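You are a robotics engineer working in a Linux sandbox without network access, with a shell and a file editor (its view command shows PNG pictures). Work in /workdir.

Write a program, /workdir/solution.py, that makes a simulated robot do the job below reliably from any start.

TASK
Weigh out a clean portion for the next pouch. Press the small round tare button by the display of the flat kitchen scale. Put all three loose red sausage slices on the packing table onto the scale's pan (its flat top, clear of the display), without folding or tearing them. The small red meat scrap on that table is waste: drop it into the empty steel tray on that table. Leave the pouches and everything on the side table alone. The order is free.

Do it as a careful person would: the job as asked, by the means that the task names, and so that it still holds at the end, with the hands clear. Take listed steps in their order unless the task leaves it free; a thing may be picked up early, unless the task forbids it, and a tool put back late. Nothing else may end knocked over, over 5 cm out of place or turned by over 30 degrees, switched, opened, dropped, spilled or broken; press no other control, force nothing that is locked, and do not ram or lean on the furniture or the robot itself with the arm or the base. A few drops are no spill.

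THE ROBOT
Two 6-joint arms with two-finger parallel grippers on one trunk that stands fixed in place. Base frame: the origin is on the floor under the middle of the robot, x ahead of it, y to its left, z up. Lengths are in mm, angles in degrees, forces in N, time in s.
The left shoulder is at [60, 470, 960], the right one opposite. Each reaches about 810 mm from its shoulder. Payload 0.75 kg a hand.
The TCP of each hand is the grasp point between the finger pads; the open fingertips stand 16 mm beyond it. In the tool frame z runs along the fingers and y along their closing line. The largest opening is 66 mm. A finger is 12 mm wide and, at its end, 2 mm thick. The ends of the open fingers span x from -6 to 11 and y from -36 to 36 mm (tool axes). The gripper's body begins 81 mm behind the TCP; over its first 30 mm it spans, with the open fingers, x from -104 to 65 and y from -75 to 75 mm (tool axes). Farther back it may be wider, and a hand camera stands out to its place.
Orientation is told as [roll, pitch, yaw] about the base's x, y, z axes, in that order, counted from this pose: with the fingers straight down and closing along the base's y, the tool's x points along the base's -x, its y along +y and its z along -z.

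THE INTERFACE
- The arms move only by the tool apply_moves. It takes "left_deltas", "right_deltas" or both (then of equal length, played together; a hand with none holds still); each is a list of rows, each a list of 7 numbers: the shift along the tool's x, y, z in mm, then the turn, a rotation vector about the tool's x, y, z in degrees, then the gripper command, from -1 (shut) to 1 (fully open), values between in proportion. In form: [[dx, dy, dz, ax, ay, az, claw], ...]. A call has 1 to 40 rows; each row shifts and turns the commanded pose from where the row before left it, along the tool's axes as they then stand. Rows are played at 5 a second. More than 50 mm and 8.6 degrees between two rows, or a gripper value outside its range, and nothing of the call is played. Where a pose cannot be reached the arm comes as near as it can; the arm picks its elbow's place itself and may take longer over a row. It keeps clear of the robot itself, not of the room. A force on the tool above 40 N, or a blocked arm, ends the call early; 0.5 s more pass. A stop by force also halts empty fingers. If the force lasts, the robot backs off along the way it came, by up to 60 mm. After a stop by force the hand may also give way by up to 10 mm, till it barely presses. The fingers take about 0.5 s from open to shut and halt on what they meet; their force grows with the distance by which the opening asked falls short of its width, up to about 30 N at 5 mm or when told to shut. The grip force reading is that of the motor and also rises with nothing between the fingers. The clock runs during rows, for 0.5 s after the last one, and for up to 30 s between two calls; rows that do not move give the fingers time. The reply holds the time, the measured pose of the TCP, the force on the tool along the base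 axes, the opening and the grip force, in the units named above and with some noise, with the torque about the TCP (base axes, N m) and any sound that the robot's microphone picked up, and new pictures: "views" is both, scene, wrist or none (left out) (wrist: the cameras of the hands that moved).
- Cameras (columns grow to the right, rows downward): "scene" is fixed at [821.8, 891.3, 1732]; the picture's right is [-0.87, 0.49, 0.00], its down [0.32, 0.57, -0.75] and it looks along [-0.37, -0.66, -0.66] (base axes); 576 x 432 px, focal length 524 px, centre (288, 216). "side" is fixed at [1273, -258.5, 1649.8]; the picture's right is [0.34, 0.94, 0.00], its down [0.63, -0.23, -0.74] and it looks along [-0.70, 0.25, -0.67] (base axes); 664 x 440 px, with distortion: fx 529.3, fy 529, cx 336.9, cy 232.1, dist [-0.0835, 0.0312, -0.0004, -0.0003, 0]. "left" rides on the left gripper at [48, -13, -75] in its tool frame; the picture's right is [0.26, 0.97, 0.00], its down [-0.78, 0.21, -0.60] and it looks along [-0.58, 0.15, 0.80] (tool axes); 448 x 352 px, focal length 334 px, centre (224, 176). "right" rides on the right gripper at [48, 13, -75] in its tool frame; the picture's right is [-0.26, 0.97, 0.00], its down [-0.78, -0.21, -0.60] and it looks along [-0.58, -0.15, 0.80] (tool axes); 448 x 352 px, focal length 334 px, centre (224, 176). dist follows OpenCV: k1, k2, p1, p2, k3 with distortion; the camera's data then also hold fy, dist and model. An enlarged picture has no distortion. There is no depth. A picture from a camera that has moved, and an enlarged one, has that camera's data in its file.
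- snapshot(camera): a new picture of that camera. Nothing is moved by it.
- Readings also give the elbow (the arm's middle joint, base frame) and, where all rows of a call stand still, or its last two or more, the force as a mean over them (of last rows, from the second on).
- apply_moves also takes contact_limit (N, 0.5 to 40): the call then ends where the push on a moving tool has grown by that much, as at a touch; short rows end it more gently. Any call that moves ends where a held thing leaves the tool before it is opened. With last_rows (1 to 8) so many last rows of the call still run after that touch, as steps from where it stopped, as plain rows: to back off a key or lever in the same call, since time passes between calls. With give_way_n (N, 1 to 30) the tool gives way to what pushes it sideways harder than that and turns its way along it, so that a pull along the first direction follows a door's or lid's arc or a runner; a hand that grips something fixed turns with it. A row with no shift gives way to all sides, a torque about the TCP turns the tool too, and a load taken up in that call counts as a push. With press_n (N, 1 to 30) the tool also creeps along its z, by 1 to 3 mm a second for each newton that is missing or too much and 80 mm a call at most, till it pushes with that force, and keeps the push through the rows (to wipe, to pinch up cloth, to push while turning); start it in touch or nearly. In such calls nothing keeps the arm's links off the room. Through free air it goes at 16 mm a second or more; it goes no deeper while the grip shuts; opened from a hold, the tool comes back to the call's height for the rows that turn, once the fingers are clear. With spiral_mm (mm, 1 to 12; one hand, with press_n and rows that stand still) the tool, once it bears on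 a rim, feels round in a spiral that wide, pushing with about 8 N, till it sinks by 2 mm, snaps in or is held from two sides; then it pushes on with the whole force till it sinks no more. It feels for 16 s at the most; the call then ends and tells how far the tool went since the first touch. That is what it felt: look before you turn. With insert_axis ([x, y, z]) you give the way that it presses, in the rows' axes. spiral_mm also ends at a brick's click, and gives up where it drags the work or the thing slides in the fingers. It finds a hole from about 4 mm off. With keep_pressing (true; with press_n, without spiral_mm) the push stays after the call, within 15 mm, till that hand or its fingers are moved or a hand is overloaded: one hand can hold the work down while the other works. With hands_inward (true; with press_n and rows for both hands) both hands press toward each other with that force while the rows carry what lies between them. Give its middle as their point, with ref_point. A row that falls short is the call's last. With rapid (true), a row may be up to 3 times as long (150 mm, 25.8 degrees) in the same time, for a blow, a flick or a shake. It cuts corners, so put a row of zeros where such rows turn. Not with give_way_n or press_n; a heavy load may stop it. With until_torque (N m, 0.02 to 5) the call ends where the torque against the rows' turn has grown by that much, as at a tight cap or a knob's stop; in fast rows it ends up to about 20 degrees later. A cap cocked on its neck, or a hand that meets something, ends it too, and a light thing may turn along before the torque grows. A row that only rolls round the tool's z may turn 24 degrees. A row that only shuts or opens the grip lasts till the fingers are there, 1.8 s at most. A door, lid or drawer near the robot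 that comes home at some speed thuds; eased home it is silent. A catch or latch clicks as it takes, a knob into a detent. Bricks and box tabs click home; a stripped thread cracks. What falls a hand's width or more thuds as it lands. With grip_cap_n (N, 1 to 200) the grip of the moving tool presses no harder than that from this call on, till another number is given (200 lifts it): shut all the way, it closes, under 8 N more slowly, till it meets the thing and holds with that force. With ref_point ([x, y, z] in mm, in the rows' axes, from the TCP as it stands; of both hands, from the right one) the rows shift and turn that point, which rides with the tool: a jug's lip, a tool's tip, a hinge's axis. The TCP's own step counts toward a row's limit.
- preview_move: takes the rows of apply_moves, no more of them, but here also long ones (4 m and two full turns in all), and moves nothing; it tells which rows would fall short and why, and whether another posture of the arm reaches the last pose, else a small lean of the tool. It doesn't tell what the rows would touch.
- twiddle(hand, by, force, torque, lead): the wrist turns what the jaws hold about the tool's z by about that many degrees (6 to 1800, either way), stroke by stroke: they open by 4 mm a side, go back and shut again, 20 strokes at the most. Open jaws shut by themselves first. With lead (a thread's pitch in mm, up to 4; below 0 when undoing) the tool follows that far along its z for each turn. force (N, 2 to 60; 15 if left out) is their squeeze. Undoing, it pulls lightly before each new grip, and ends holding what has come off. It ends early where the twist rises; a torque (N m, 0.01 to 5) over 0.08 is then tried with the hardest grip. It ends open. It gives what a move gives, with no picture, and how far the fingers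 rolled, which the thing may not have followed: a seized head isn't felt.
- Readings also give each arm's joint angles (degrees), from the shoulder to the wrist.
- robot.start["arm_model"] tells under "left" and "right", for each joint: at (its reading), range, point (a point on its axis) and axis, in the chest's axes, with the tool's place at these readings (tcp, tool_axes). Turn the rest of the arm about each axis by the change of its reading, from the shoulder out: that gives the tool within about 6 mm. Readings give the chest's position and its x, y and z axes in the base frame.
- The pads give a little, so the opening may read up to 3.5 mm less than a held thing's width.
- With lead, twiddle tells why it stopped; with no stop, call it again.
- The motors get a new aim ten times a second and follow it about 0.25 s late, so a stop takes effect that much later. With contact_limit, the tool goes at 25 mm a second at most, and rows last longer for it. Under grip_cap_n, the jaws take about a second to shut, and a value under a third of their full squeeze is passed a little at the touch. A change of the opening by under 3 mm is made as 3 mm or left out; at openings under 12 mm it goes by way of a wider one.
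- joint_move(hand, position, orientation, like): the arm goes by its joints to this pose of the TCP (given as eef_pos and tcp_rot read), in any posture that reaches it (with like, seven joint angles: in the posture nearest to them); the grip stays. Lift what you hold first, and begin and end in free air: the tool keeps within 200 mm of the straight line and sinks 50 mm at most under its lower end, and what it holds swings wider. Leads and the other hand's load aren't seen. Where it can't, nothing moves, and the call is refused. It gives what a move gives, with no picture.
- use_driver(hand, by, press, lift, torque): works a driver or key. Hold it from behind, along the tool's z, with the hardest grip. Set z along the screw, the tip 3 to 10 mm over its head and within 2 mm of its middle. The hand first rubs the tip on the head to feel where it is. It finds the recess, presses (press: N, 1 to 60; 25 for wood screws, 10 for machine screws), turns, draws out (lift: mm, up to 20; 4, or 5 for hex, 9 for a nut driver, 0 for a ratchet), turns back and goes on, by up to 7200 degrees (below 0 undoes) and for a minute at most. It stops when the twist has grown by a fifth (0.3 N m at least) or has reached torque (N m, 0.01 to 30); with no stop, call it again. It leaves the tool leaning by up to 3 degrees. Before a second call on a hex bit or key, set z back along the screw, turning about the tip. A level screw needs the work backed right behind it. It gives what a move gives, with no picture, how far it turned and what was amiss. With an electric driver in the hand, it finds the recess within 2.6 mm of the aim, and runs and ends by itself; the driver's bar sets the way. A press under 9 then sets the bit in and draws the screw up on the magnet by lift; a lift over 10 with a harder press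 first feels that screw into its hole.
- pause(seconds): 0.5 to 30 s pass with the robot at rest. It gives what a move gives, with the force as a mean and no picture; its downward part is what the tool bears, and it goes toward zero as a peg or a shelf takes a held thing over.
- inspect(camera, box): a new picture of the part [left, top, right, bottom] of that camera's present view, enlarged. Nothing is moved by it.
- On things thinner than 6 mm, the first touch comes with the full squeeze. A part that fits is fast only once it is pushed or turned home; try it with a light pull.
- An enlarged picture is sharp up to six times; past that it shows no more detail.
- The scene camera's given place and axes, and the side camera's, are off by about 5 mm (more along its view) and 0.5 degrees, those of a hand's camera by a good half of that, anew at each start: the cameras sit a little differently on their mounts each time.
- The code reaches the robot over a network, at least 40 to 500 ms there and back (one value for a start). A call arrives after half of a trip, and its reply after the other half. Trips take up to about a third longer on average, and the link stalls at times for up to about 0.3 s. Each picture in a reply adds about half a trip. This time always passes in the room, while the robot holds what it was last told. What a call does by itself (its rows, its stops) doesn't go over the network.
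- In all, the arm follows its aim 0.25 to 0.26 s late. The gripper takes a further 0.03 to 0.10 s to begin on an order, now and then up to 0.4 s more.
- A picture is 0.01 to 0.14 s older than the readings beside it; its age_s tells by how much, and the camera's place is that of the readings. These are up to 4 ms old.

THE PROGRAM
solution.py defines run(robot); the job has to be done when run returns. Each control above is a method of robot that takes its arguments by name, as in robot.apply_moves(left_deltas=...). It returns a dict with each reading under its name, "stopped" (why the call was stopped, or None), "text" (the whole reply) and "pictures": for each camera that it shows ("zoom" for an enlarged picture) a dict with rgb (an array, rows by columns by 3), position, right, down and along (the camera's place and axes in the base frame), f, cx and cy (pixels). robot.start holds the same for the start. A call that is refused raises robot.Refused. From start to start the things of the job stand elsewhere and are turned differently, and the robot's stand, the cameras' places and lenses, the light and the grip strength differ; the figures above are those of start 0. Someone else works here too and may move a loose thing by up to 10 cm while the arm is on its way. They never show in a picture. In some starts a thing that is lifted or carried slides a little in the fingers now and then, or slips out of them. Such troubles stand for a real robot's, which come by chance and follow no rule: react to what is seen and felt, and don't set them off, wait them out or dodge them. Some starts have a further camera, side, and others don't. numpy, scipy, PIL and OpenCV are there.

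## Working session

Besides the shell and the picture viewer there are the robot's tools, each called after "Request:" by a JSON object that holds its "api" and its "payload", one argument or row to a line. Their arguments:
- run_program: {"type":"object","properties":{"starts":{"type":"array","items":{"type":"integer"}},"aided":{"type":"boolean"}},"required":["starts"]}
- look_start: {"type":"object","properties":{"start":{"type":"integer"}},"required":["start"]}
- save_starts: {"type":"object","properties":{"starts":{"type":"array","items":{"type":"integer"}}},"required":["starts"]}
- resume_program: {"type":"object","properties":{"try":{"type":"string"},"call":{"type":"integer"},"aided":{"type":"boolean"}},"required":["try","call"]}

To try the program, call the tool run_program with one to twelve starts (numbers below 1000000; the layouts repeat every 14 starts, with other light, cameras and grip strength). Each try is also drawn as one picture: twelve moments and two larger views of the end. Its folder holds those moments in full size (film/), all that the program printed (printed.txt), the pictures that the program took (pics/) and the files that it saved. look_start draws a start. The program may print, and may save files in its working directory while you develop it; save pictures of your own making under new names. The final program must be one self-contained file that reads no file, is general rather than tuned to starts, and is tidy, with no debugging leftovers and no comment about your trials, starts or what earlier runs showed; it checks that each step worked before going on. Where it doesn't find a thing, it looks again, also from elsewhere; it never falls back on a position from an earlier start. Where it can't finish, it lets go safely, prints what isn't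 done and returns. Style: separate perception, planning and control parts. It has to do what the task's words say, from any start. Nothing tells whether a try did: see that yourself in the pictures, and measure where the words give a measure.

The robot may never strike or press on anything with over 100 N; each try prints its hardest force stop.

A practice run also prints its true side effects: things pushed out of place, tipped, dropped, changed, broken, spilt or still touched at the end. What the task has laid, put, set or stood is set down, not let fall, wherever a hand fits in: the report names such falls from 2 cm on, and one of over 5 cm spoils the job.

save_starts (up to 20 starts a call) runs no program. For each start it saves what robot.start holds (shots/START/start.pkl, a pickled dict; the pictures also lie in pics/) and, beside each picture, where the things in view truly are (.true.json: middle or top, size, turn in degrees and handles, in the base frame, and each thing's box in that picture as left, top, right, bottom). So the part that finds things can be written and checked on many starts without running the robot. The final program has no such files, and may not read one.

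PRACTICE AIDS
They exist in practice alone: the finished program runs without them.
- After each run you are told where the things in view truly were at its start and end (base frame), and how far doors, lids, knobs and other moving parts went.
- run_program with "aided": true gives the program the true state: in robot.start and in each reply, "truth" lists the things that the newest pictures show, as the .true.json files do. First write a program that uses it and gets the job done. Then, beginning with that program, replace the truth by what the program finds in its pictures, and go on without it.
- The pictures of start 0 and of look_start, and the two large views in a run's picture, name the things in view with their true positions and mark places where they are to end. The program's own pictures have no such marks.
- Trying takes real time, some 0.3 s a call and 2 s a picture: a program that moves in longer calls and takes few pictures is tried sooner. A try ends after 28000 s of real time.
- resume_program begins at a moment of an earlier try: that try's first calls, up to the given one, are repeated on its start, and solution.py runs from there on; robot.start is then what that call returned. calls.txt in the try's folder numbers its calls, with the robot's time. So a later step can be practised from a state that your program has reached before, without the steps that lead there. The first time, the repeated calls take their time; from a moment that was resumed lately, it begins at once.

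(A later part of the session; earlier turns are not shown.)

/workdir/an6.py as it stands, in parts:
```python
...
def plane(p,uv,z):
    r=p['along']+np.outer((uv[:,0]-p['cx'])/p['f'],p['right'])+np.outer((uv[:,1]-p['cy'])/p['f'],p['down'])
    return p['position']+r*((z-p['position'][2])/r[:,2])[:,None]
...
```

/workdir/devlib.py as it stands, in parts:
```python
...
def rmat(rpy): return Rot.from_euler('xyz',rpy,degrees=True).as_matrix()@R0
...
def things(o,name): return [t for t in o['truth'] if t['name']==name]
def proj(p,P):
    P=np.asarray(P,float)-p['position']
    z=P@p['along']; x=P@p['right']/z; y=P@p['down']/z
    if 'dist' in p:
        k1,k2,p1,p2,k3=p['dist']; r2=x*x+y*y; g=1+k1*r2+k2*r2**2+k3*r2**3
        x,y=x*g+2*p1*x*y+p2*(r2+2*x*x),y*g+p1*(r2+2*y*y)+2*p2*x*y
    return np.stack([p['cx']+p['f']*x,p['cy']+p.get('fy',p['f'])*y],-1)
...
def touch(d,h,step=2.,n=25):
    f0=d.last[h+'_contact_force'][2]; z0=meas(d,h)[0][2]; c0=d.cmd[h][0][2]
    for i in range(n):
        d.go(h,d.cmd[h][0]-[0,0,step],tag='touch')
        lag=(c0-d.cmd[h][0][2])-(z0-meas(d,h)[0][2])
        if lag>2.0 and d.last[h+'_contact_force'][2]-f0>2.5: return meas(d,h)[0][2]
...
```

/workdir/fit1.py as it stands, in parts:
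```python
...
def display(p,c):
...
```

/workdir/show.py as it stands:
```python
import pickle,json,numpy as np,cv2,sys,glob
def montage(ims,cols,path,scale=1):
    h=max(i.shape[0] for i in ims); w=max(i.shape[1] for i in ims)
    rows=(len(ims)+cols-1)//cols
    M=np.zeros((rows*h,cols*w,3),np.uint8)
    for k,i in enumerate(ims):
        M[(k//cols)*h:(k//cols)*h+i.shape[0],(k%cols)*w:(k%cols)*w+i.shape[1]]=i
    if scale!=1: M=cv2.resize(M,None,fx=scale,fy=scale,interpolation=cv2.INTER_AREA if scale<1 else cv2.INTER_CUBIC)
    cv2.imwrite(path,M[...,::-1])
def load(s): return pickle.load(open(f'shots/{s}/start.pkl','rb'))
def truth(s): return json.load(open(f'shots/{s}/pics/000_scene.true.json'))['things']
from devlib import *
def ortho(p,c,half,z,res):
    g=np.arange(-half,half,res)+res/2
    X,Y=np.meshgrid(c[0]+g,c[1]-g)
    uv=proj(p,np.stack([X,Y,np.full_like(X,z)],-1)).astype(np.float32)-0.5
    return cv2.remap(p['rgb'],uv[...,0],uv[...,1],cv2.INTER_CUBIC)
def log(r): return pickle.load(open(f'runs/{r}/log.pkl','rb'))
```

View /workdir/v/a.png

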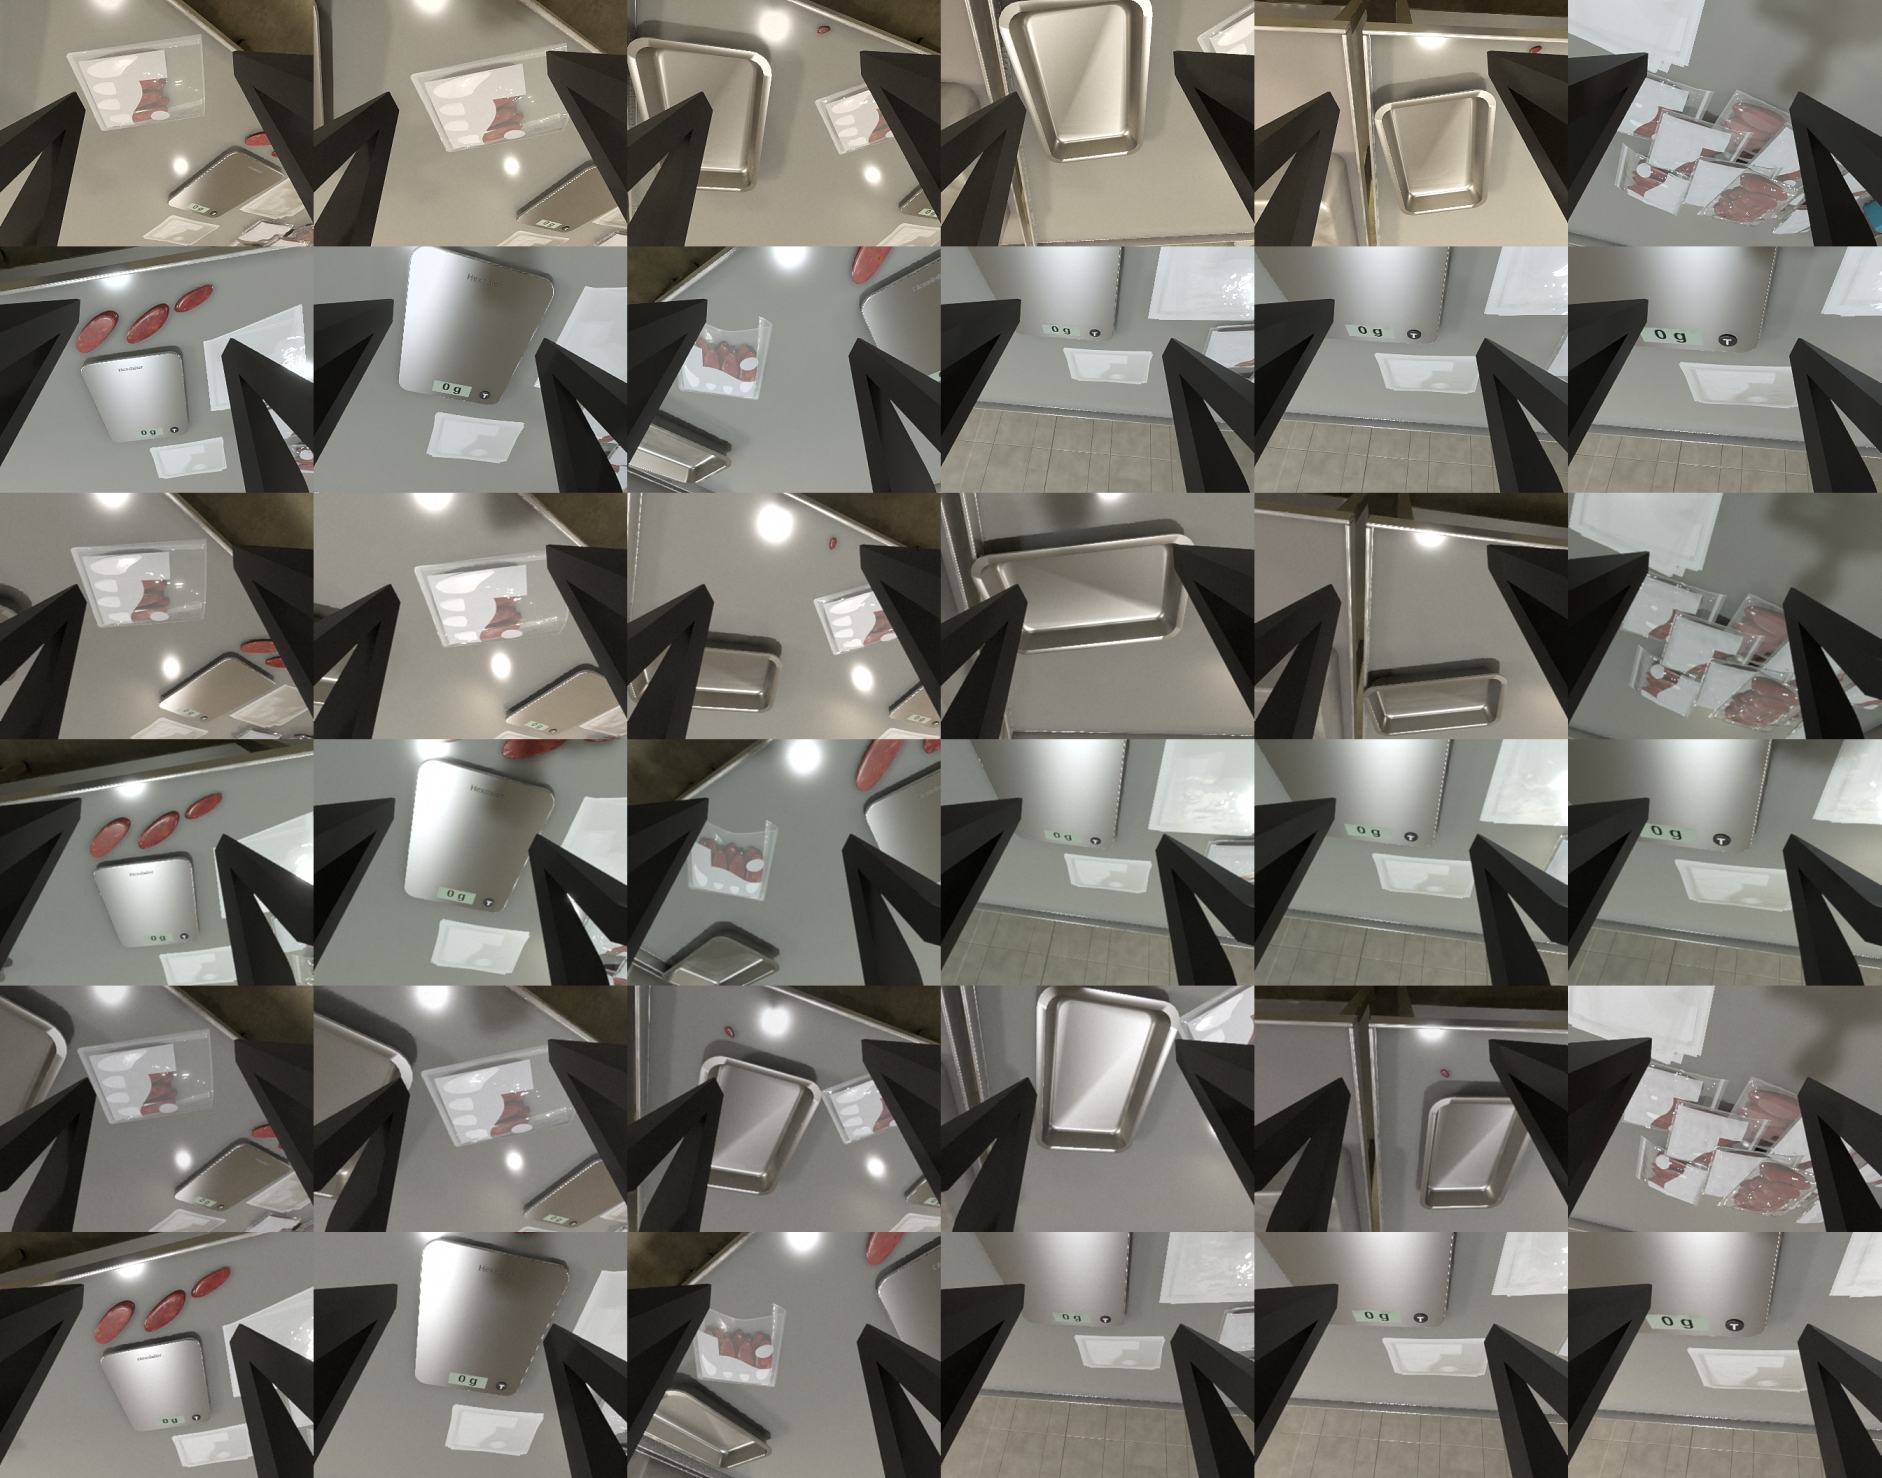

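```bash
mkdir -p /workdir/src && cd /workdir && cat > /tmp/a.py <<'E'
import sys; sys.path.insert(0,'/workdir')
from show import *
from scipy.optimize import least_squares
np.set_printoptions(suppress=True,precision=1,linewidth=200)
ims=[];res={'left':[],'right':[]}
runs=[f'010_start{s}' for s in (1,2,5,6,7,10,12,22)]+[f'008_start{s}' for s in (0,3,4,9,11,13)]
for r in runs:
    L=log(r)
    for h in('left','right'):
        O=[o for t,k,o in L[1:] if h in o.get('pictures',{}) and o[h+'_gripper_width']>65]
        mx=np.percentile([o['pictures'][h]['rgb'].mean(2) for o in O],85,axis=0)
        o=O[0]; p=o['pictures'][h]; R=rmat(o[h+'_tcp_rot']); P=np.array(o[h+'_eef_pos'])
        m=(cv2.GaussianBlur(mx,(0,0),.7)<.62*np.median(mx[:150,150:300])).astype(np.uint8); m=cv2.morphologyEx(m,cv2.MORPH_OPEN,np.ones((2,2)))
        n,lab=cv2.connectedComponents(m); pts=[]
        for sg in(-1,1):
            uv=proj(p,P+R@[5,sg*33,16]); u2=proj(p,P+R@[10,sg*40,0]); l=lab[int(u2[1]),int(u2[0])]
            Y,X=np.nonzero(lab==l); d=uv-proj(p,P+R@[4,sg*38,-10]); d/=np.linalg.norm(d); d=d*.6+[0,-.8]
            near=np.hypot(X-uv[0],Y-uv[1])<45; X=X[near];Y=Y[near]
            if len(X)==0: pts.append(uv*np.nan); continue
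            i=np.argmax(X*d[0]+Y*d[1]); pts.append(np.array([X[i],Y[i]])+.5)
        if np.isnan(pts).any(): continue
        f=lambda x:np.concatenate([proj(p,P+R@(x+[0,sg*33,0]))-q for sg,q in zip((-1,1),pts)])
        s=least_squares(f,[5,0,16.]); res[h].append(s.x); print(r,h,R.T@(p['position']-P),s.x,abs(s.fun).max().round(1))
        if r in runs[:2]: ims.append(np.dstack([np.clip(mx*1.5,0,255)]*3).astype(np.uint8))
for h in res: print(h,np.mean(res[h],0),np.std(res[h],0))
montage(ims,2,'v/a.png',1.5)
E
python3 /tmp/a.py
```

```text
010_start1 left [ 47.9 -12.6 -74.3] [12.   1.3 16.2] 0.5
010_start1 right [ 48.4  13.3 -75.1] [ 7.4  2.3 16.9] 0.1
010_start2 left [ 48.5 -12.2 -74.5] [ 7.8 -0.1 17.1] 1.0
010_start2 right [ 48.4  12.6 -75.1] [10.2  0.1 12.5] 1.1
010_start5 left [ 47.8 -12.8 -74.4] [ 8.3  0.  16.1] 0.5
010_start5 right [ 48.1  13.  -74.8] [10.5  1.4 36.7] 0.8
010_start6 left [ 45.  -12.  -70.9] [ 9.9 -0.9 36.6] 1.0
010_start6 right [ 48.1  13.  -75. ] [ 9.5  0.8 13.6] 0.6
010_start7 left [ 48.  -13.3 -74.5] [ 8.6  0.3 14.1] 0.6
010_start7 right [ 48.   12.6 -74.9] [ 6.9  0.2 13.7] 0.3
010_start10 left [ 48.5 -12.5 -74.6] [10.1  1.2 13.6] 1.2
010_start10 right [ 48.4  12.8 -74.9] [ 6.7  2.4 18. ] 0.6
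010_start12 left [ 48.4 -13.3 -74.2] [ 5.1 -2.5 31. ] 18.4
010_start12 right [ 47.6  12.7 -75.1] [ 6.9  0.5 15.7] 0.0
010_start22 left [ 48.5 -13.  -74.3] [12.4 -1.5 13.7] 0.8
010_start22 right [ 48.1  12.3 -74.7] [10.6  3.9 12.1] 0.6
008_start0 left [ 48.8 -12.6 -74.6] [ 9.5 -1.8  9.5] 0.9
008_start0 right [ 48.2  13.  -75.2] [ 8.   0.5 17.9] 0.6
008_start3 left [ 48.2 -12.5 -74.4] [14.3 -1.2 10.4] 0.6
008_start3 right [ 48.7  12.5 -75. ] [ 9.7  0.4 38.7] 0.4
008_start4 left [ 48.5 -13.  -74.4] [ 7.6 -1.7 16.9] 1.0
008_start4 right [ 47.9  12.7 -74.8] [ 5.6  3.  30.2] 18.3
008_start9 left [ 47.8 -13.6 -74.6] [ 8.   0.1 16.6] 1.0
008_start9 right [ 48.   12.3 -75.2] [13.6 -0.4 13.9] 19.3
008_start11 left [ 47.7 -12.4 -74.3] [ 8.2  1.  15.5] 0.6
008_start11 right [ 47.7  12.7 -74.9] [ 9.6  0.3 39.3] 0.4
008_start13 left [ 48.4 -12.2 -74.5] [ 9.7 -1.2 11.9] 0.4
008_start13 right [ 48.6  13.  -75.1] [ 6.8 -0.3 16.9] 1.5
left [ 9.4 -0.5 17.1] [2.2 1.2 7.3]
right [ 8.7  1.1 21.2] [2.1 1.3 9.9]
```

```bash
cd /workdir && cat > /tmp/a.py <<'E'
import sys; sys.path.insert(0,'/workdir')
from show import *
np.set_printoptions(suppress=True,precision=1,linewidth=200)
runs=[f'010_start{s}' for s in (1,2,5,6,7,10,12,22)]+[f'008_start{s}' for s in (0,3,4,9,11,13)]
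A={'left':[],'right':[]}
for r in runs:
    L=log(r)
    for i,(t,k,o) in enumerate(L):
      for h in('left','right'):
        if h in o.get('pictures',{}) and (k is not None or i==0):
            p=o['pictures'][h]; R=rmat(o[h+'_tcp_rot']); P=np.array(o[h+'_eef_pos']); c=R.T@(p['position']-P)
            A[h].append(np.r_[c,R.T@p['along'],R.T@p['right']])
            if np.linalg.norm(c-[48.2,12.8*(1 if h=='right' else -1),-74.7])>1.5: print(r,i,t,h,c,p.get('age_s'),o['stopped'],[k for k in o if 'reach' in k])
np.set_printoptions(precision=3)
for h in A: print(h,np.median(A[h],0),np.std(A[h],0))
print({k:v for k,v in p.items() if k!='rgb'})
L=log('010_start6'); 
for t,k,o in L[14:20]: print(t,o['left_eef_pos'],o['left_tcp_rot'],o['clock'])
E
python3 /tmp/a.py
```

```text
010_start6 0 start left [ 45.4 -11.9 -70.7] 0.029 None []
010_start6 16 packs left [ 45.  -12.  -70.9] 0.035 None []
010_start6 18 sweep left [ 44.9 -11.9 -71.1] 0.024 None []
010_start6 20 scale left [ 45.3 -11.9 -70.5] 0.019 None []
010_start6 22 pouch left [ 45.4 -11.7 -70.8] 0.024 None []
010_start6 24 button left [ 45.4 -11.8 -70.9] 0.027 None []
010_start6 26 button left [ 45.1 -11.6 -70.5] 0.044 None []
010_start6 28 button left [ 45.4 -12.1 -70.8] 0.032 None []
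left [ 48.208 -12.72  -74.47   -0.577   0.153   0.803   0.256   0.967   0.   ] [0.868 0.426 1.018 0.001 0.001 0.001 0.001 0.    0.001]
right [ 48.171  12.799 -75.011  -0.577  -0.153   0.802  -0.256   0.967   0.   ] [0.334 0.322 0.164 0.001 0.001 0.001 0.001 0.    0.001]
{'position': array([ 316.3, -282.8,  972.1]), 'right': array([-0.484,  0.875, -0.002]), 'down': array([0.697, 0.387, 0.605]), 'along': array([ 0.53 ,  0.291, -0.797]), 'f': 333.7, 'cx': 224.0, 'cy': 176.0, 'age_s': 0.035}
sweep [312.5, 733.6, 1064.6] [-1.6, 1.4, 0.0] 14.2
to [453.7, 577.9, 1126.2] [0.5, -0.2, 19.9] 16.4
packs [460.6, 577.2, 1096.9] [0.2, 0.2, 19.8] 17.4
to [277.4, 337.0, 1121.3] [0.6, 0.5, -23.6] 20.2
sweep [274.3, 338.0, 1097.4] [0.3, 0.4, -23.8] 21.1
to [415.7, 255.4, 1090.7] [-0.5, -0.6, -0.5] 22.9
```

```bash
cd /workdir && cat > /tmp/a.py <<'E'
import sys; sys.path.insert(0,'/workdir')
from show import *
from scipy.optimize import least_squares
np.set_printoptions(suppress=True,precision=1,linewidth=200)
S=[(16,-.5,9.5,2),(-17,-16.5,18.5,15),(-45,-27.5,28.5,20)]
ims=[]
for r,h,tag,d in (('010_start2','left','pouch',[-1.7,-.1,1.1]),('010_start12','right','pouch',[-2.6,.5,-.3])):
    o=[o for t,k,o in log(r) if t==tag and h in o.get('pictures',{})][0]
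    p=o['pictures'][h]; R=rmat(o[h+'_tcp_rot']); P=np.array(o[h+'_eef_pos'])
    im=cv2.resize((255*(p['rgb']/255)**.6).astype(np.uint8),None,fx=2,fy=2,interpolation=cv2.INTER_CUBIC)
    for sg in(-1,1):
        V=np.array([[[x,sg*(33+y),z] for x,y in((a,0),(b,0),(b,t),(a,t))] for z,a,b,t in S])+d
        uv=(proj(p,P+V@R.T)*2).astype(np.int32)
        for u in uv: cv2.polylines(im,[u],True,(0,255,0))
        for j in range(4): cv2.polylines(im,[uv[:,j].copy()],False,(255,0,0))
    ims.append(im)
montage(ims,2,'v/a.png',1)
E
python3 /tmp/a.py
```

```text
(no output)
```

View /workdir/v/a.png

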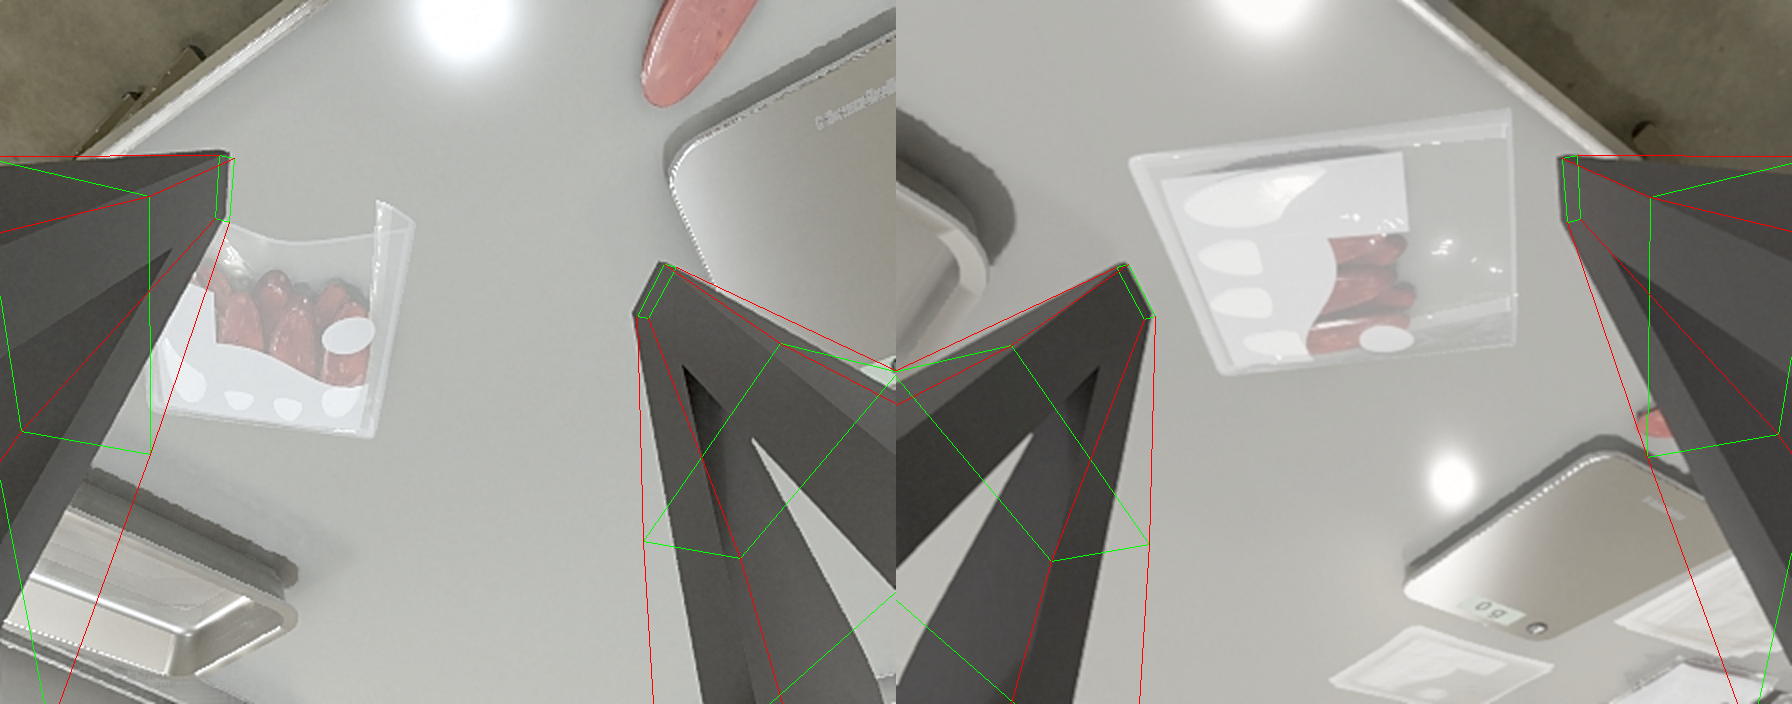

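```bash
cd /workdir && cat > /tmp/a.py <<'E'
import sys; sys.path.insert(0,'/workdir')
from show import *
from scipy.optimize import least_squares
np.set_printoptions(suppress=True,precision=1,linewidth=200)
D=[]
for s in (1,2,5,6,7,10,12,22):
  for h in('left','right'):
    O=[o for t,k,o in log(f'010_start{s}')[1:] if h in o.get('pictures',{})]
    o=[o for t,k,o in log(f'010_start{s}') if t=='pouch' and h in o.get('pictures',{})][0]
    p=o['pictures'][h]; R=rmat(o[h+'_tcp_rot']); P=np.array(o[h+'_eef_pos'])
    mx=np.sort([q['pictures'][h]['rgb'].mean(2) for q in O],axis=0)[-2]
    m=(mx<.62*np.median(mx[:150,150:300])).astype(np.uint8); m=cv2.morphologyEx(m,cv2.MORPH_OPEN,np.ones((2,2)))
    n,lab=cv2.connectedComponents(m); C=[]
    for sg in(-1,1):
        u2=proj(p,P+R@[14,sg*39,0]); l=lab[int(u2[1]),int(u2[0])]
        mm=(lab==l).astype(np.uint8); ct=max(cv2.findContours(mm,cv2.RETR_EXTERNAL,cv2.CHAIN_APPROX_NONE)[0],key=len)[:,0]+.5
        tip=proj(p,P+R@[5,sg*33,16]); dd=np.linalg.norm(ct-tip,axis=1)
        C.append(ct[(dd<105)&(ct[:,0]>3)&(ct[:,0]<444)][::4])
    D.append((s,h,p,R,P,C))
def hull(m,d,sg,p,R,P):
    S=[(16,m[0],m[1],0,m[2]),(-17,m[3],m[4],m[5],m[6]),(-45,m[7],m[8],m[9],m[10])]
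    V=np.array([[x,sg*(33+y),z] for z,a,b,i,t in S for x,y in((a,i),(b,i),(b,t),(a,t))])+d
    return cv2.convexHull(proj(p,P+V@R.T).astype(np.float32))
m0=np.array([-.5,9.5,2,-16.5,18.5,2,15,-27.5,28.5,4,20])
def f(x):
    m=x[:11]; T=x[11:].reshape(-1,3); r=[]
    for d,(s,h,p,R,P,C) in zip(T,D):
        for sg,c in zip((-1,1),C):
            H=hull(m,d,sg,p,R,P); r+=[cv2.pointPolygonTest(H,(float(a),float(b)),True)-.5 for a,b in c]
    return np.r_[r,(m-m0)*.3,T.mean(0)*10]
x=np.r_[m0,np.zeros(len(D)*3)]
jac=lambda x:np.array([(f(x+.05*e)-f(x-.05*e))/.1 for e in np.eye(len(x))]).T
for fs in(5,1): x=least_squares(f,x,jac,loss='cauchy',f_scale=fs,max_nfev=12).x
print(x[:11]); print(x[11:].reshape(-1,3).T); print(np.median(abs(f(x))),np.percentile(abs(f(x)),90))
E
python3 /tmp/a.py
```

```text
[ -2.3   8.1   2.2 -15.5  13.6   4.6  14.8 -23.1  21.    5.6  26.3]
[[ 4.3 -1.2 -0.3  2.  -0.3 -3.4 -8.1  1.  -0.4  1.3  2.1 -2.4 -4.3 -1.5  3.5  1.9]
 [ 2.3  1.7 -0.7 -0.2  0.6 -0.8  0.2  0.4  1.1  0.3  1.6  2.  -0.2 -0.1 -1.   3.8]
 [ 0.7  2.9  2.8 -1.9  1.6  1.5 11.1 -0.6 -0.   7.6 -0.8  5.   4.4  1.5 -1.5 -2.6]]
0.5285436783280929 75.1527933573592
```

```bash
cd /workdir && cat > src/a_head.py <<'E'
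"""Tare the kitchen scale, lay three sausage slices on its pan, drop the meat scrap into the tray.

Parts: geometry helpers, perception (pictures to places), planning (places to hand poses),
control (one soft arm) and the job that ties them together. Units are mm, degrees and N.
"""

import copy
from dataclasses import dataclass

import cv2
import numpy as np
from scipy.ndimage import map_coordinates
from scipy.optimize import least_squares
from scipy.spatial.transform import Rotation

# The robot.
SHOULDER = {"left": np.array([60.0, 470.0, 960.0]), "right": np.array([60.0, -470.0, 960.0])}
FULL_OPENING = 66.0
TIP = np.array([4.0, 0.0, 16.0])  # middle of the fingertips, tool axes
WRIST = np.array([0.0, 0.0, -200.0])
# Cross-sections of a finger: z, x from, x to, inner y, outer y (y counted from half the opening).
FINGER = [(16, -1.5, 9, 0, 2.2), (-17, -16, 15, 4, 15), (-45, -23, 22, 5.5, 24), (-70, -20, 20, 5, 24)]

# The table and its things. Heights are first guesses, which the fingertips check by touch.
TABLE_Z = 850.0
RIM_HEIGHT = 28.0
WORK_X, WORK_Y = (230.0, 900.0), (-560.0, 700.0)  # the part of the room that is searched
SLICE_COUNT = 3
SLICE_THICKNESS = 7.0
TRAY_HALF, TRAY_LIP, TRAY_HEIGHT = (132.0, 81.0), 11.0, 40.0
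# The scale, in its own frame: u from its middle toward the display, v along the display.
SCALE_HALF, SCALE_CORNER, SCALE_HEIGHT = (109.3, 84.3), 20.0, 18.0
DISPLAY_AT, DISPLAY_HALF = (86.0, 0.0), (12.0, 30.0)
BUTTON_AT, BUTTON_RADIUS, BUTTON_HEIGHT = (86.0, 55.0), 9.0, 3.0
PAN_AT, PAN_HALF = (-18.0, 0.0), (70.0, 73.0)

UP = np.array([0.0, 0.0, 1.0])


class Trouble(Exception):
    """A step did not go as planned; the job looks again and retries."""


# ------------------------------------------------------------------------------------------------
# Geometry
# ------------------------------------------------------------------------------------------------

def turn(vector):
    """The rotation matrix of a rotation vector in degrees."""
    return Rotation.from_rotvec(np.radians(vector)).as_matrix()


def turn_between(start, end):
    """The rotation vector, in the axes of start, that turns it into end."""
    return np.degrees(Rotation.from_matrix(start.T @ end).as_rotvec())


def flat_turn(angle):
    return turn(UP * angle)[:2, :2]


def heading(vector):
    return np.degrees(np.arctan2(vector[1], vector[0]))


def wrap(angle, period=360.0):
    return (angle + period / 2) % period - period / 2


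def distance(a, b):
    """The level distance between two places."""
    return float(np.hypot(a[0] - b[0], a[1] - b[1]))


def at_height(points, z):
    points = np.asarray(points, float)[..., :2]
    return np.concatenate([points, np.broadcast_to(z, points.shape[:-1])[..., None]], axis=-1)


def directions(count):
    angles = np.arange(count) * 2 * np.pi / count
    return np.c_[np.cos(angles), np.sin(angles)]


def rounded_box(half, corner, spacing):
    """Points along a rectangle with rounded corners, and their outward normals."""
    points, normals = [], []
    inner = np.array(half) - corner
    for axis in (0, 1):
        for sign in (-1, 1):
            normal = sign * np.eye(2)[axis]
            for along in np.arange(spacing / 2 - inner[1 - axis], inner[1 - axis], spacing):
                points.append(normal * half + along * np.eye(2)[1 - axis])
                normals.append(normal)
    if corner:
        for normal in directions(16) @ flat_turn(11.25):
            points.append(np.sign(normal) * inner + corner * normal)
            normals.append(normal)
    return np.array(points), np.array(normals)


def finger_corners(side, opening):
    """The corners of one finger's cross-sections, in tool axes."""
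    return np.array([[x, side * (opening / 2 + y), z]
                     for z, back, front, inner, outer in FINGER
                     for x in (back, front) for y in (inner, outer)], float)


@dataclass
class Frame:
    """Where a thing with a level top stands: the middle of that top, and its turn."""
    origin: np.ndarray
    angle: float

    def place(self, local, above=0.0):
        flat = np.asarray(local, float) @ flat_turn(self.angle).T + self.origin[:2]
        return at_height(flat, self.origin[2] + above)

    def local(self, points):
        return (np.asarray(points, float)[..., :2] - self.origin[:2]) @ flat_turn(self.angle)

    def margin(self, points, half, middle=(0.0, 0.0)):
        """How far the outermost of the points lies inside a rectangle of this frame."""
        return float(np.min(np.array(half) - np.abs(self.local(points) - middle)))


E
cat > src/b_view.py <<'E'
# ------------------------------------------------------------------------------------------------
# Perception
# ------------------------------------------------------------------------------------------------

class View:
    """A picture with its camera. Pixel (0, 0) is the middle of the top left pixel."""

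    def __init__(self, picture):
        self.rgb = np.asarray(picture["rgb"], np.float32)[..., :3]
        self.position = np.array(picture["position"], float)
        self.axes = np.array([picture["right"], picture["down"], picture["along"]], float).T
        self.focal = np.array([picture["f"], picture.get("fy") or picture["f"]], float)
        self.centre = np.array([picture["cx"], picture["cy"]], float) - 0.5
        dist = picture.get("dist")
        self.dist = np.zeros(5) if dist is None else np.array(dist, float)
        self.free = np.ones(self.rgb.shape[:2], np.uint8)  # pixels that show the room

    def _distort(self, plain):
        k1, k2, p1, p2, k3 = self.dist
        x, y = plain[..., 0], plain[..., 1]
        r2 = x * x + y * y
        gain = 1 + r2 * (k1 + r2 * (k2 + r2 * k3))
        return np.stack([x * gain + 2 * p1 * x * y + p2 * (r2 + 2 * x * x),
                         y * gain + 2 * p2 * x * y + p1 * (r2 + 2 * y * y)], axis=-1)

    def project(self, points):
        local = (np.asarray(points, float) - self.position) @ self.axes
        plain = local[..., :2] / np.maximum(local[..., 2:], 1.0)
        bent = np.where(np.abs(plain).max(axis=-1, keepdims=True) < 1.3, self._distort(plain), plain)
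        return self.centre + self.focal * bent

    def rays(self, pixels):
        bent = (np.asarray(pixels, float) - self.centre) / self.focal
        plain = bent
        for _ in range(8 if self.dist.any() else 0):
            plain = plain + bent - self._distort(plain)
        return at_height(plain, 1.0) @ self.axes.T

    def on_plane(self, pixels, z):
        """Where the pixels' rays meet a level plane (x and y)."""
        rays = self.rays(pixels)
        reach = (z - self.position[2]) / np.minimum(rays[..., 2:], -0.02)
        return self.position[:2] + rays[..., :2] * reach

    def pixel_size(self, point):
        return np.linalg.norm(point - self.position) / self.focal[0]

    def shows(self, pixels):
        return sample(self.free, pixels, outside=0) > 0.99

    def from_above(self, middle, half, step):
        """The level square around middle as if seen from above (columns x, rows y), and its seen part."""
        offsets = np.arange(-half, half + step / 2, step)
        grid = np.dstack(np.meshgrid(middle[0] + offsets, middle[1] + offsets))
        pixels = self.project(at_height(grid, middle[2])).astype(np.float32)
        smooth = cv2.GaussianBlur(self.rgb, (0, 0), max(0.3, 0.4 * step / self.pixel_size(middle)))
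        image = cv2.remap(smooth, pixels, None, cv2.INTER_LINEAR, borderMode=cv2.BORDER_REPLICATE)
        return image, cv2.remap(self.free, pixels, None, cv2.INTER_NEAREST) > 0


class HandView(View):
    """A picture from a hand's camera, with the tool's pose as it was read."""

    def __init__(self, picture, tcp, tool, opening):
        super().__init__(picture)
        self.tcp, self.tool, self.opening = tcp, tool, opening

    def mounted(self, shift):
        """This view with the camera shifted on its mount and the fingers masked."""
        view = copy.copy(self)
        view.position = self.position + self.tool @ shift
        fingers = np.zeros_like(self.free)
        for side in (-1, 1):
            corners = view.project_tool(finger_corners(side, self.opening)).reshape(-1, 4, 2)
            for lower, upper in zip(corners[:-1], corners[1:]):
                pixels = np.clip(np.vstack([lower, upper]), -5000, 5000).astype(np.int32)
                cv2.fillConvexPoly(fingers, cv2.convexHull(pixels), 1)
        view.free = 1 - cv2.dilate(fingers, np.ones((7, 7), np.uint8))
        return view

    def corrected(self, error):
        """This view with the tool turned about its TCP by the error of its reading."""
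        view, rotation = copy.copy(self), turn(error)
        view.position = self.tcp + rotation @ (self.position - self.tcp)
        view.axes, view.tool = rotation @ self.axes, rotation @ self.tool
        return view

    def project_tool(self, points):
        return self.project(self.tcp + points @ self.tool.T)


def sample(image, pixels, outside=None):
    mode = {"mode": "nearest"} if outside is None else {"mode": "constant", "cval": outside}
    pixels = np.asarray(pixels)
    values = map_coordinates(image, [pixels[..., 1].ravel(), pixels[..., 0].ravel()], np.float32, 1, **mode)
    return values.reshape(pixels.shape[:-1])


def log_brightness(rgb, blur=0.7):
    return np.log(cv2.GaussianBlur(rgb.mean(axis=2), (0, 0), blur) + 10)


def tint(rgb, seen, channel, others):
    """How much one colour channel outweighs others, compared with the picture's usual grey."""
    rgb = cv2.GaussianBlur(rgb, (0, 0), 0.7)
    rest = rgb[..., others].mean(axis=2)
    ratio = (rgb[..., channel] - rest) / (rgb[..., channel] + rest + 20)
    lit = seen & (rest > 50) & (rest < 240)
    return ratio - (np.clip(np.median(ratio[lit]), -0.06, 0.06) if lit.any() else 0.0)


def find_mount_shift(view):
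    """How far the camera sits from its given place, told by the dark fingertips; None if unclear."""
    points, normals = [], []
    for side in (-1, 1):
        corners = finger_corners(side, view.opening)[:8]
        pixels = view.project_tool(corners)
        ring = cv2.convexHull(pixels.astype(np.float32), returnPoints=False)[:, 0]
        for a, b in zip(ring, np.roll(ring, -1)):
            edge = pixels[b] - pixels[a]
            for part in np.arange(2.0, np.linalg.norm(edge), 4.0) / np.linalg.norm(edge):
                point = corners[a] + part * (corners[b] - corners[a])
                if point[2] > 0:
                    points.append(point)
                    normals.append(np.array([edge[1], -edge[0]]) / np.linalg.norm(edge))
    points, normals = np.array(points), np.array(normals)
    brightness, best = log_brightness(view.rgb), np.zeros(3)
    for reach, step, gap in ((9.0, 1.0, 3.0), (1.0, 0.2, 1.2)):
        offsets = np.arange(-reach, reach + step / 2, step)
        shifts = best + np.stack(np.meshgrid(offsets, offsets, offsets), axis=-1).reshape(-1, 3)
        pixels = view.project_tool(points - shifts[:, None])
        contrast = sample(brightness, pixels + gap * normals) - sample(brightness, pixels - gap * normals)
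        winner = np.clip(contrast, -0.6, 0.6).mean(axis=1).argmax()
        best = shifts[winner]
    return best if np.mean(contrast[winner] > 0.15) > 0.75 else None


class Patch:
    """A red thing as one view shows it, outlined on a level plane."""

    def __init__(self, view, pixels, z):
        self.view, self.pixels, self.z = view, pixels, z
        # Outline points that are the thing's own edge, not that of a finger or of the picture.
        self.own = view.shows(pixels[:, None] + 1.5 * directions(8)).all(axis=1)
        self.whole = bool(self.own.all())
        self.outline = view.on_plane(pixels, z)
        middle = self.outline.mean(axis=0)
        contour = (self.outline - middle).astype(np.float32)
        hull = cv2.convexHull(contour)[:, 0]
        moments = cv2.moments(hull)
        area = max(moments["m00"], 1e-6)
        self.area = cv2.contourArea(contour)
        self.hull = hull + middle
        self.centre = middle + np.array([moments["m10"], moments["m01"]]) / area
        self.angle = heading([moments["mu20"] - moments["mu02"], 2 * moments["mu11"]]) / 2
        local = (self.hull - self.centre) @ flat_turn(self.angle)
        self.length, self.width = np.maximum(np.ptp(local, axis=0), 0.1)
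        radii = np.hypot(*((self.outline - self.centre) @ flat_turn(self.angle)
                           / [self.length / 2, self.width / 2]).T)
        self.raggedness = float(np.sqrt(np.mean((radii - 1) ** 2)))  # 0 for an ellipse

    def again(self, error=None, z=None):
        """The same outline with a better guess of the tool's tilt or of the plane's height."""
        view = self.view if error is None else self.view.corrected(error)
        return Patch(view, self.pixels, self.z if z is None else z)


def red_patches(view, z):
    """All red things of a view that lie in the work area."""
    redness = tint(view.rgb, view.free > 0, 0, [1]) * view.free
    redness = cv2.resize(redness, None, fx=2, fy=2, interpolation=cv2.INTER_LINEAR)
    count, labels = cv2.connectedComponents((redness > 0.07).astype(np.uint8))
    patches = []
    for label in np.flatnonzero(np.bincount(labels.ravel())[1:] >= 16) + 1:
        region = labels == label
        level = np.percentile(redness[region], 70)
        if level < 0.11:
            continue
        mask = (region & (redness > 0.4 * level)).astype(np.uint8)
        for contour in cv2.findContours(mask, cv2.RETR_EXTERNAL, cv2.CHAIN_APPROX_NONE)[0]:
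            if len(contour) >= 12:
                patches.append(Patch(view, contour[:, 0] / 2 - 0.25, z))
                patches[-1].level = level
    return [patch for patch in patches if in_work_area(patch.centre)]


def in_work_area(point):
    return WORK_X[0] < point[0] < WORK_X[1] and WORK_Y[0] < point[1] < WORK_Y[1]


E
cat > dev.py <<'E'
import sys,glob,os,types
from show import *
np.set_printoptions(suppress=True,precision=1,linewidth=200)
def build():
    src=''.join(open(f).read() for f in sorted(glob.glob('/workdir/src/*.py')))
    m=types.ModuleType('S'); sys.modules['S']=m; exec(compile(src,'S','exec'),m.__dict__); return m
S=build()
def hv(o,h): return S.HandView(o['pictures'][h],np.array(o[h+'_eef_pos']),rmat(o[h+'_tcp_rot']),o[h+'_gripper_width'])
R10=[f'010_start{s}' for s in (1,2,5,6,7,10,12,22)]
E
cat > /tmp/a.py <<'E'
import sys; sys.path.insert(0,'/workdir')
from dev import *
import time
for r in R10+['008_start3','008_start4','008_start9','008_start11']:
    L=log(r)
    for h in('left','right'):
        t0=time.time(); A=[S.find_mount_shift(hv(o,h)) for t,k,o in L if h in o.get('pictures',{}) and o[h+'_gripper_width']>65]
        B=np.array([a for a in A if a is not None]); print(r,h,len(B),len(A),np.median(B,0),abs(B-np.median(B,0)).max(0),'first',A[0],round((time.time()-t0)/len(A),2))
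E
python3 /tmp/a.py
```

```text
010_start1 left 8 8 [-3.4 -2.  -0.8] [0.4 0.2 0.8] first [-3.6 -2.2 -1. ] 0.1
010_start1 right 6 6 [ 1.2 -1.2 -1.2] [0.2 0.2 0.4] first [ 1. -1. -1.] 0.1
010_start2 left 8 8 [ 0.7  0.9 -1. ] [0.1 0.5 0.2] first [ 0.8  0.8 -1. ] 0.1
010_start2 right 6 6 [-1.9  0.5  3.6] [0.1 0.1 0.4] first [-2.   0.6  3.6] 0.1
010_start5 left 8 8 [ 0.4 -0.2 -0.2] [0.4 0.4 0.4] first [ 0.6 -0.2 -0.4] 0.1
010_start5 right 6 6 [3.6 0.8 0.1] [0.2 0.2 0.3] first [3.6 0.8 0.4] 0.1
010_start6 left 8 8 [ 8.4  0.4 -9.3] [0.2 0.2 0.7] first [ 8.4  0.4 -9.4] 0.1
010_start6 right 6 6 [-1.  -0.3  2.5] [0.6 0.3 0.5] first [-1.6 -0.   2.8] 0.1
010_start7 left 8 8 [ 0.2 -0.9  1.8] [0.4 0.5 0.2] first [ 0.2 -0.4  2. ] 0.1
010_start7 right 6 6 [1.5 0.3 3. ] [0.3 0.3 0.4] first [1.4 0.2 3.2] 0.1
010_start10 left 8 8 [-1.5 -1.2  2.7] [0.7 0.2 0.7] first [-1.4 -1.4  2.6] 0.1
010_start10 right 6 6 [ 2.4 -1.6 -2.6] [0.2 0.6 0.2] first [ 2.4 -1.2 -2.6] 0.1
010_start12 left 8 8 [ 4.2  0.9 -2.8] [0.2 0.3 0.8] first [ 4.4  0.6 -2.8] 0.1
010_start12 right 6 6 [1.3 0.2 0.3] [0.1 0.4 0.5] first [ 1.2 -0.   0.2] 0.1
010_start22 left 8 8 [-3.3  1.   1.7] [0.3 0.2 0.7] first [-3.4  1.   2.2] 0.1
010_start22 right 6 6 [-1.7 -3.6  4.4] [0.3 0.2 0.2] first [-1.6 -3.8  4.4] 0.09
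008_start3 left 11 11 [-6.   1.6  5.8] [0.2 0.6 0.2] first [-5.8  1.   5.6] 0.1
008_start3 right 9 9 [ 8.   0.6 -2. ] [0.2 0.4 0.6] first [ 8.   0.4 -2. ] 0.1
008_start4 left 11 11 [ 1.4  1.8 -1.2] [0.4 0.4 0.6] first [ 1.4  1.8 -1.2] 0.1
008_start4 right 9 9 [ 2.2 -0.4  0.2] [0.2 0.4 0.4] first [ 2. -0. -0.] 0.1
008_start9 left 11 11 [ 0.4 -0.2 -0.4] [0.4 0.2 0.4] first [ 0.2 -0.2 -0.6] 0.1
008_start9 right 9 9 [-1.4 -0.2  6.8] [0.4 0.6 0.8] first [-1.  -0.8  6.8] 0.09
008_start11 left 11 11 [ 0.6 -1.   0. ] [0.2 0.4 0.4] first [ 0.8 -0.6 -0.2] 0.1
008_start11 right 1 9 [ 2.2 -0.   0.4] [0. 0. 0.] first [ 2.2 -0.   0.4] 0.1
```

```bash
cd /workdir && python3 - <<'E'
s=open('src/b_view.py').read()
a=s.index("    brightness, best = log_brightness(view.rgb)"); b=s.index("class Patch:")
s=s[:a]+'''    brightness = log_brightness(view.rgb)

    def contrast(shifts, gap):
        pixels = view.project_tool(points - shifts[..., None, :])
        return sample(brightness, pixels + gap * normals) - sample(brightness, pixels - gap * normals)

    # The camera's place is least certain along its view.
    steps = np.stack(np.meshgrid(*[np.arange(-9, 10)] * 3), axis=-1).reshape(-1, 3) * [1, 1, 2]
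    steps = steps @ view.axes.T @ view.tool
    best = np.zeros(3)
    for size, gap in ((1.0, 3.0), (0.15, 1.2)):
        shifts = best + size * steps
        best = shifts[np.clip(contrast(shifts, gap), -0.6, 0.6).mean(axis=1).argmax()]
    return best if np.mean(contrast(best, 2.5) > 0.2) > 0.75 else None


'''+s[b:]
open('src/b_view.py','w').write(s)
E
cat > /tmp/a.py <<'E'
import sys; sys.path.insert(0,'/workdir')
from dev import *
for r,h in(('008_start11','right'),('010_start6','left'),('008_start3','right')): print([S.find_mount_shift(hv(o,h)) for t,k,o in log(r) if h in o.get('pictures',{}) and o[h+'_gripper_width']>65][:6])
rows=[]
def add(kind,v,T,tol,name):
    sl=[np.array(t['centre']) for t in T if t['name']=='loose sausage slice']; sc=[np.array(t['centre']) for t in T if t['name']=='sausage scrap']
    for p in S.red_patches(v,853.5):
        lab='slice' if any(S.distance(p.centre,c)<tol for c in sl) and p.length>38 else 'scrap' if any(S.distance(p.centre,c)<tol for c in sc) else 'other'
        rows.append((kind,lab,p.whole,p.length,p.width,p.raggedness,p.level,*p.centre,name,v.pixel_size(np.r_[p.centre,853])))
for s in range(34):
    st=load(s); T=sum([json.load(open(f))['things'] for f in glob.glob(f'shots/{s}/pics/*.true.json')],[])
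    for cam in('scene','side'): add('fixed',S.View(st['pictures'][cam]),T,28,f'{s}{cam}')
for r in R10:
    L=log(r); T=sum([o.get('truth',[]) for t,k,o in L],[])
    for h in('left','right'):
        sh=S.find_mount_shift(hv(L[0][2],h))
        for i,(t,k,o) in enumerate(L[1:]):
            if h in o.get('pictures',{}): add('hand',hv(o,h).mounted(sh),T,50,f'{r}:{i+1}{t}')
    for i,(t,k,o) in enumerate(L):
        if 'zoom' in o.get('pictures',{}): add('zoom',S.View(o['pictures']['zoom']),T,28,f'{r}:{i}')
for kind in('fixed','zoom','hand'):
    for lab in('slice','scrap'):
        A=np.array([r[3:7] for r in rows if r[0]==kind and r[1]==lab and r[2]])
        print(kind,lab,len(A),(np.percentile(A*[1,1,100,100],[0,3,50,97,100],axis=0)).T.tolist().__repr__()[:0],*[np.percentile(A[:,j]*[1,1,100,100][j],[0,3,50,97,100]) for j in range(4)])
    O=[r for r in rows if r[0]==kind and r[1]=='other' and r[2] and r[5]<.13 and r[3]>7 and r[4]>4]
    print(kind,'other',len(O))
    for r in O[:22]: print('    ',np.array(r[3:9])*[1,1,100,100,1,1],r[9])
E
python3 /tmp/a.py
```

```text
[array([2.3, 0. , 0.1]), None, None, None, None, None]
[array([ 8.4,  0.3, -9.4]), array([ 8.6,  0.5, -9.6]), array([ 8.8,  0.5, -9.1]), array([ 8.5,  0.5, -9.7]), array([ 8.4,  0.1, -8.9]), array([ 8.2,  0.4, -9.1])]
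[array([ 8.1,  0.4, -2. ]), array([ 7.9,  0.6, -2.1]), array([ 7.9,  0.6, -2.1]), array([ 8.1,  0.6, -2.6]), array([ 8.1,  0.6, -2.6]), array([ 8. ,  0.9, -2.6])]
fixed slice 198  [ 50.5  55.8  79.1  92.9 140.9] [22.2 23.2 34.2 38.9 41.5] [ 2.5  2.9  4.1 11.3 29. ] [11.5 18.4 26.7 32.5 33. ]
fixed scrap 31  [12.1 13.2 15.8 19.2 19.4] [ 8.1  8.1  9.9 12.3 12.7] [ 4.5  5.4  7.7 12.3 13.2] [11.2 11.2 13.5 19.2 20.2]
fixed other 5
     [ 63.3  24.5   4.3  28.  331.2 408.9] 7scene
     [ 82.5  33.6   3.4  32.3 360.7 336.1] 7scene
     [ 89.1  36.2   3.   26.3 360.5 254.4] 7scene
     [ 74.4  29.4   3.9  29.  412.4 304.4] 13scene
     [ 56.1  22.    5.4  29.  385.6 372.9] 13scene
zoom slice 45  [58.6 59.1 81.3 93.7 96.3] [23.3 23.8 35.1 39.7 40.7] [ 2.1  2.2  2.9  6.1 10.6] [23.2 23.8 31.3 34.6 35.3]
zoom scrap 13  [ 8.6 11.3 18.7 22.9 23.3] [ 5.7  5.9 10.  10.9 10.9] [4.  4.1 5.4 8.6 8.8] [13.  14.2 22.8 26.8 27.2]
zoom other 3
     [ 68.4  25.2   2.9  33.4 331.9 407.8] 010_start7:2
     [ 84.   34.5   2.8  34.5 360.7 336.1] 010_start7:2
     [ 89.7  36.3   2.5  27.9 360.1 254.6] 010_start7:2
hand slice 24  [58.8 59.3 85.2 94.6 94.8] [23.7 23.9 34.8 36.2 36.5] [2.3 2.4 2.6 3.1 3.1] [21.6 21.8 25.5 30.7 30.8]
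hand scrap 10  [16.1 16.1 16.6 17.5 17.6] [ 8.7  8.9  9.8 10.6 10.6] [ 4.   4.1  5.2 22.9 28.9] [12.3 13.1 17.2 22.7 24.4]
hand other 0
```

```bash
cd /workdir && cat >> /tmp/a.py <<'E'
print('small others')
for kind in('fixed','zoom','hand'):
    O=[r for r in rows if r[0]==kind and r[1]=='other' and r[2] and 8<r[3]<32 and 4<r[4]<20]
    print(kind,len(O))
    for r in O[:14]: print('    ',np.array(r[3:9])*[1,1,100,100,1,1],r[9])
ims=[o['pictures']['right']['rgb'] for t,k,o in log('008_start11') if 'right' in o.get('pictures',{})][1:3]
for r in rows:
    if r[0]=='hand' and r[1]=='scrap' and r[5]>.15 and r[2]:
        n,i=r[9].split(':'); i=int(''.join(c for c in i if c.isdigit())); o=log(n)[i][2]; p=o['pictures']['right']; uv=proj(p,[r[7],r[8],853]).astype(int)
        ims.append(cv2.resize(np.pad(p['rgb'],((30,30),(30,30),(0,0)))[uv[1]+5:uv[1]+55,uv[0]+5:uv[0]+55],None,fx=7,fy=7,interpolation=cv2.INTER_CUBIC))
montage(ims,4,'v/a.png',1)
E
python3 /tmp/a.py | sed -n '/small others/,$p'
```

```text
small others
fixed 0
zoom 2
     [ 22.   16.7  15.5  11.2 625.3 637.5] 010_start6:4
     [  19.7    8.    26.6   13.9  345.5 -303.3] 010_start12:1
hand 1
     [ 26.2  17.4  13.9  11.2 685.6 699.5] 010_start2:16packs
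```

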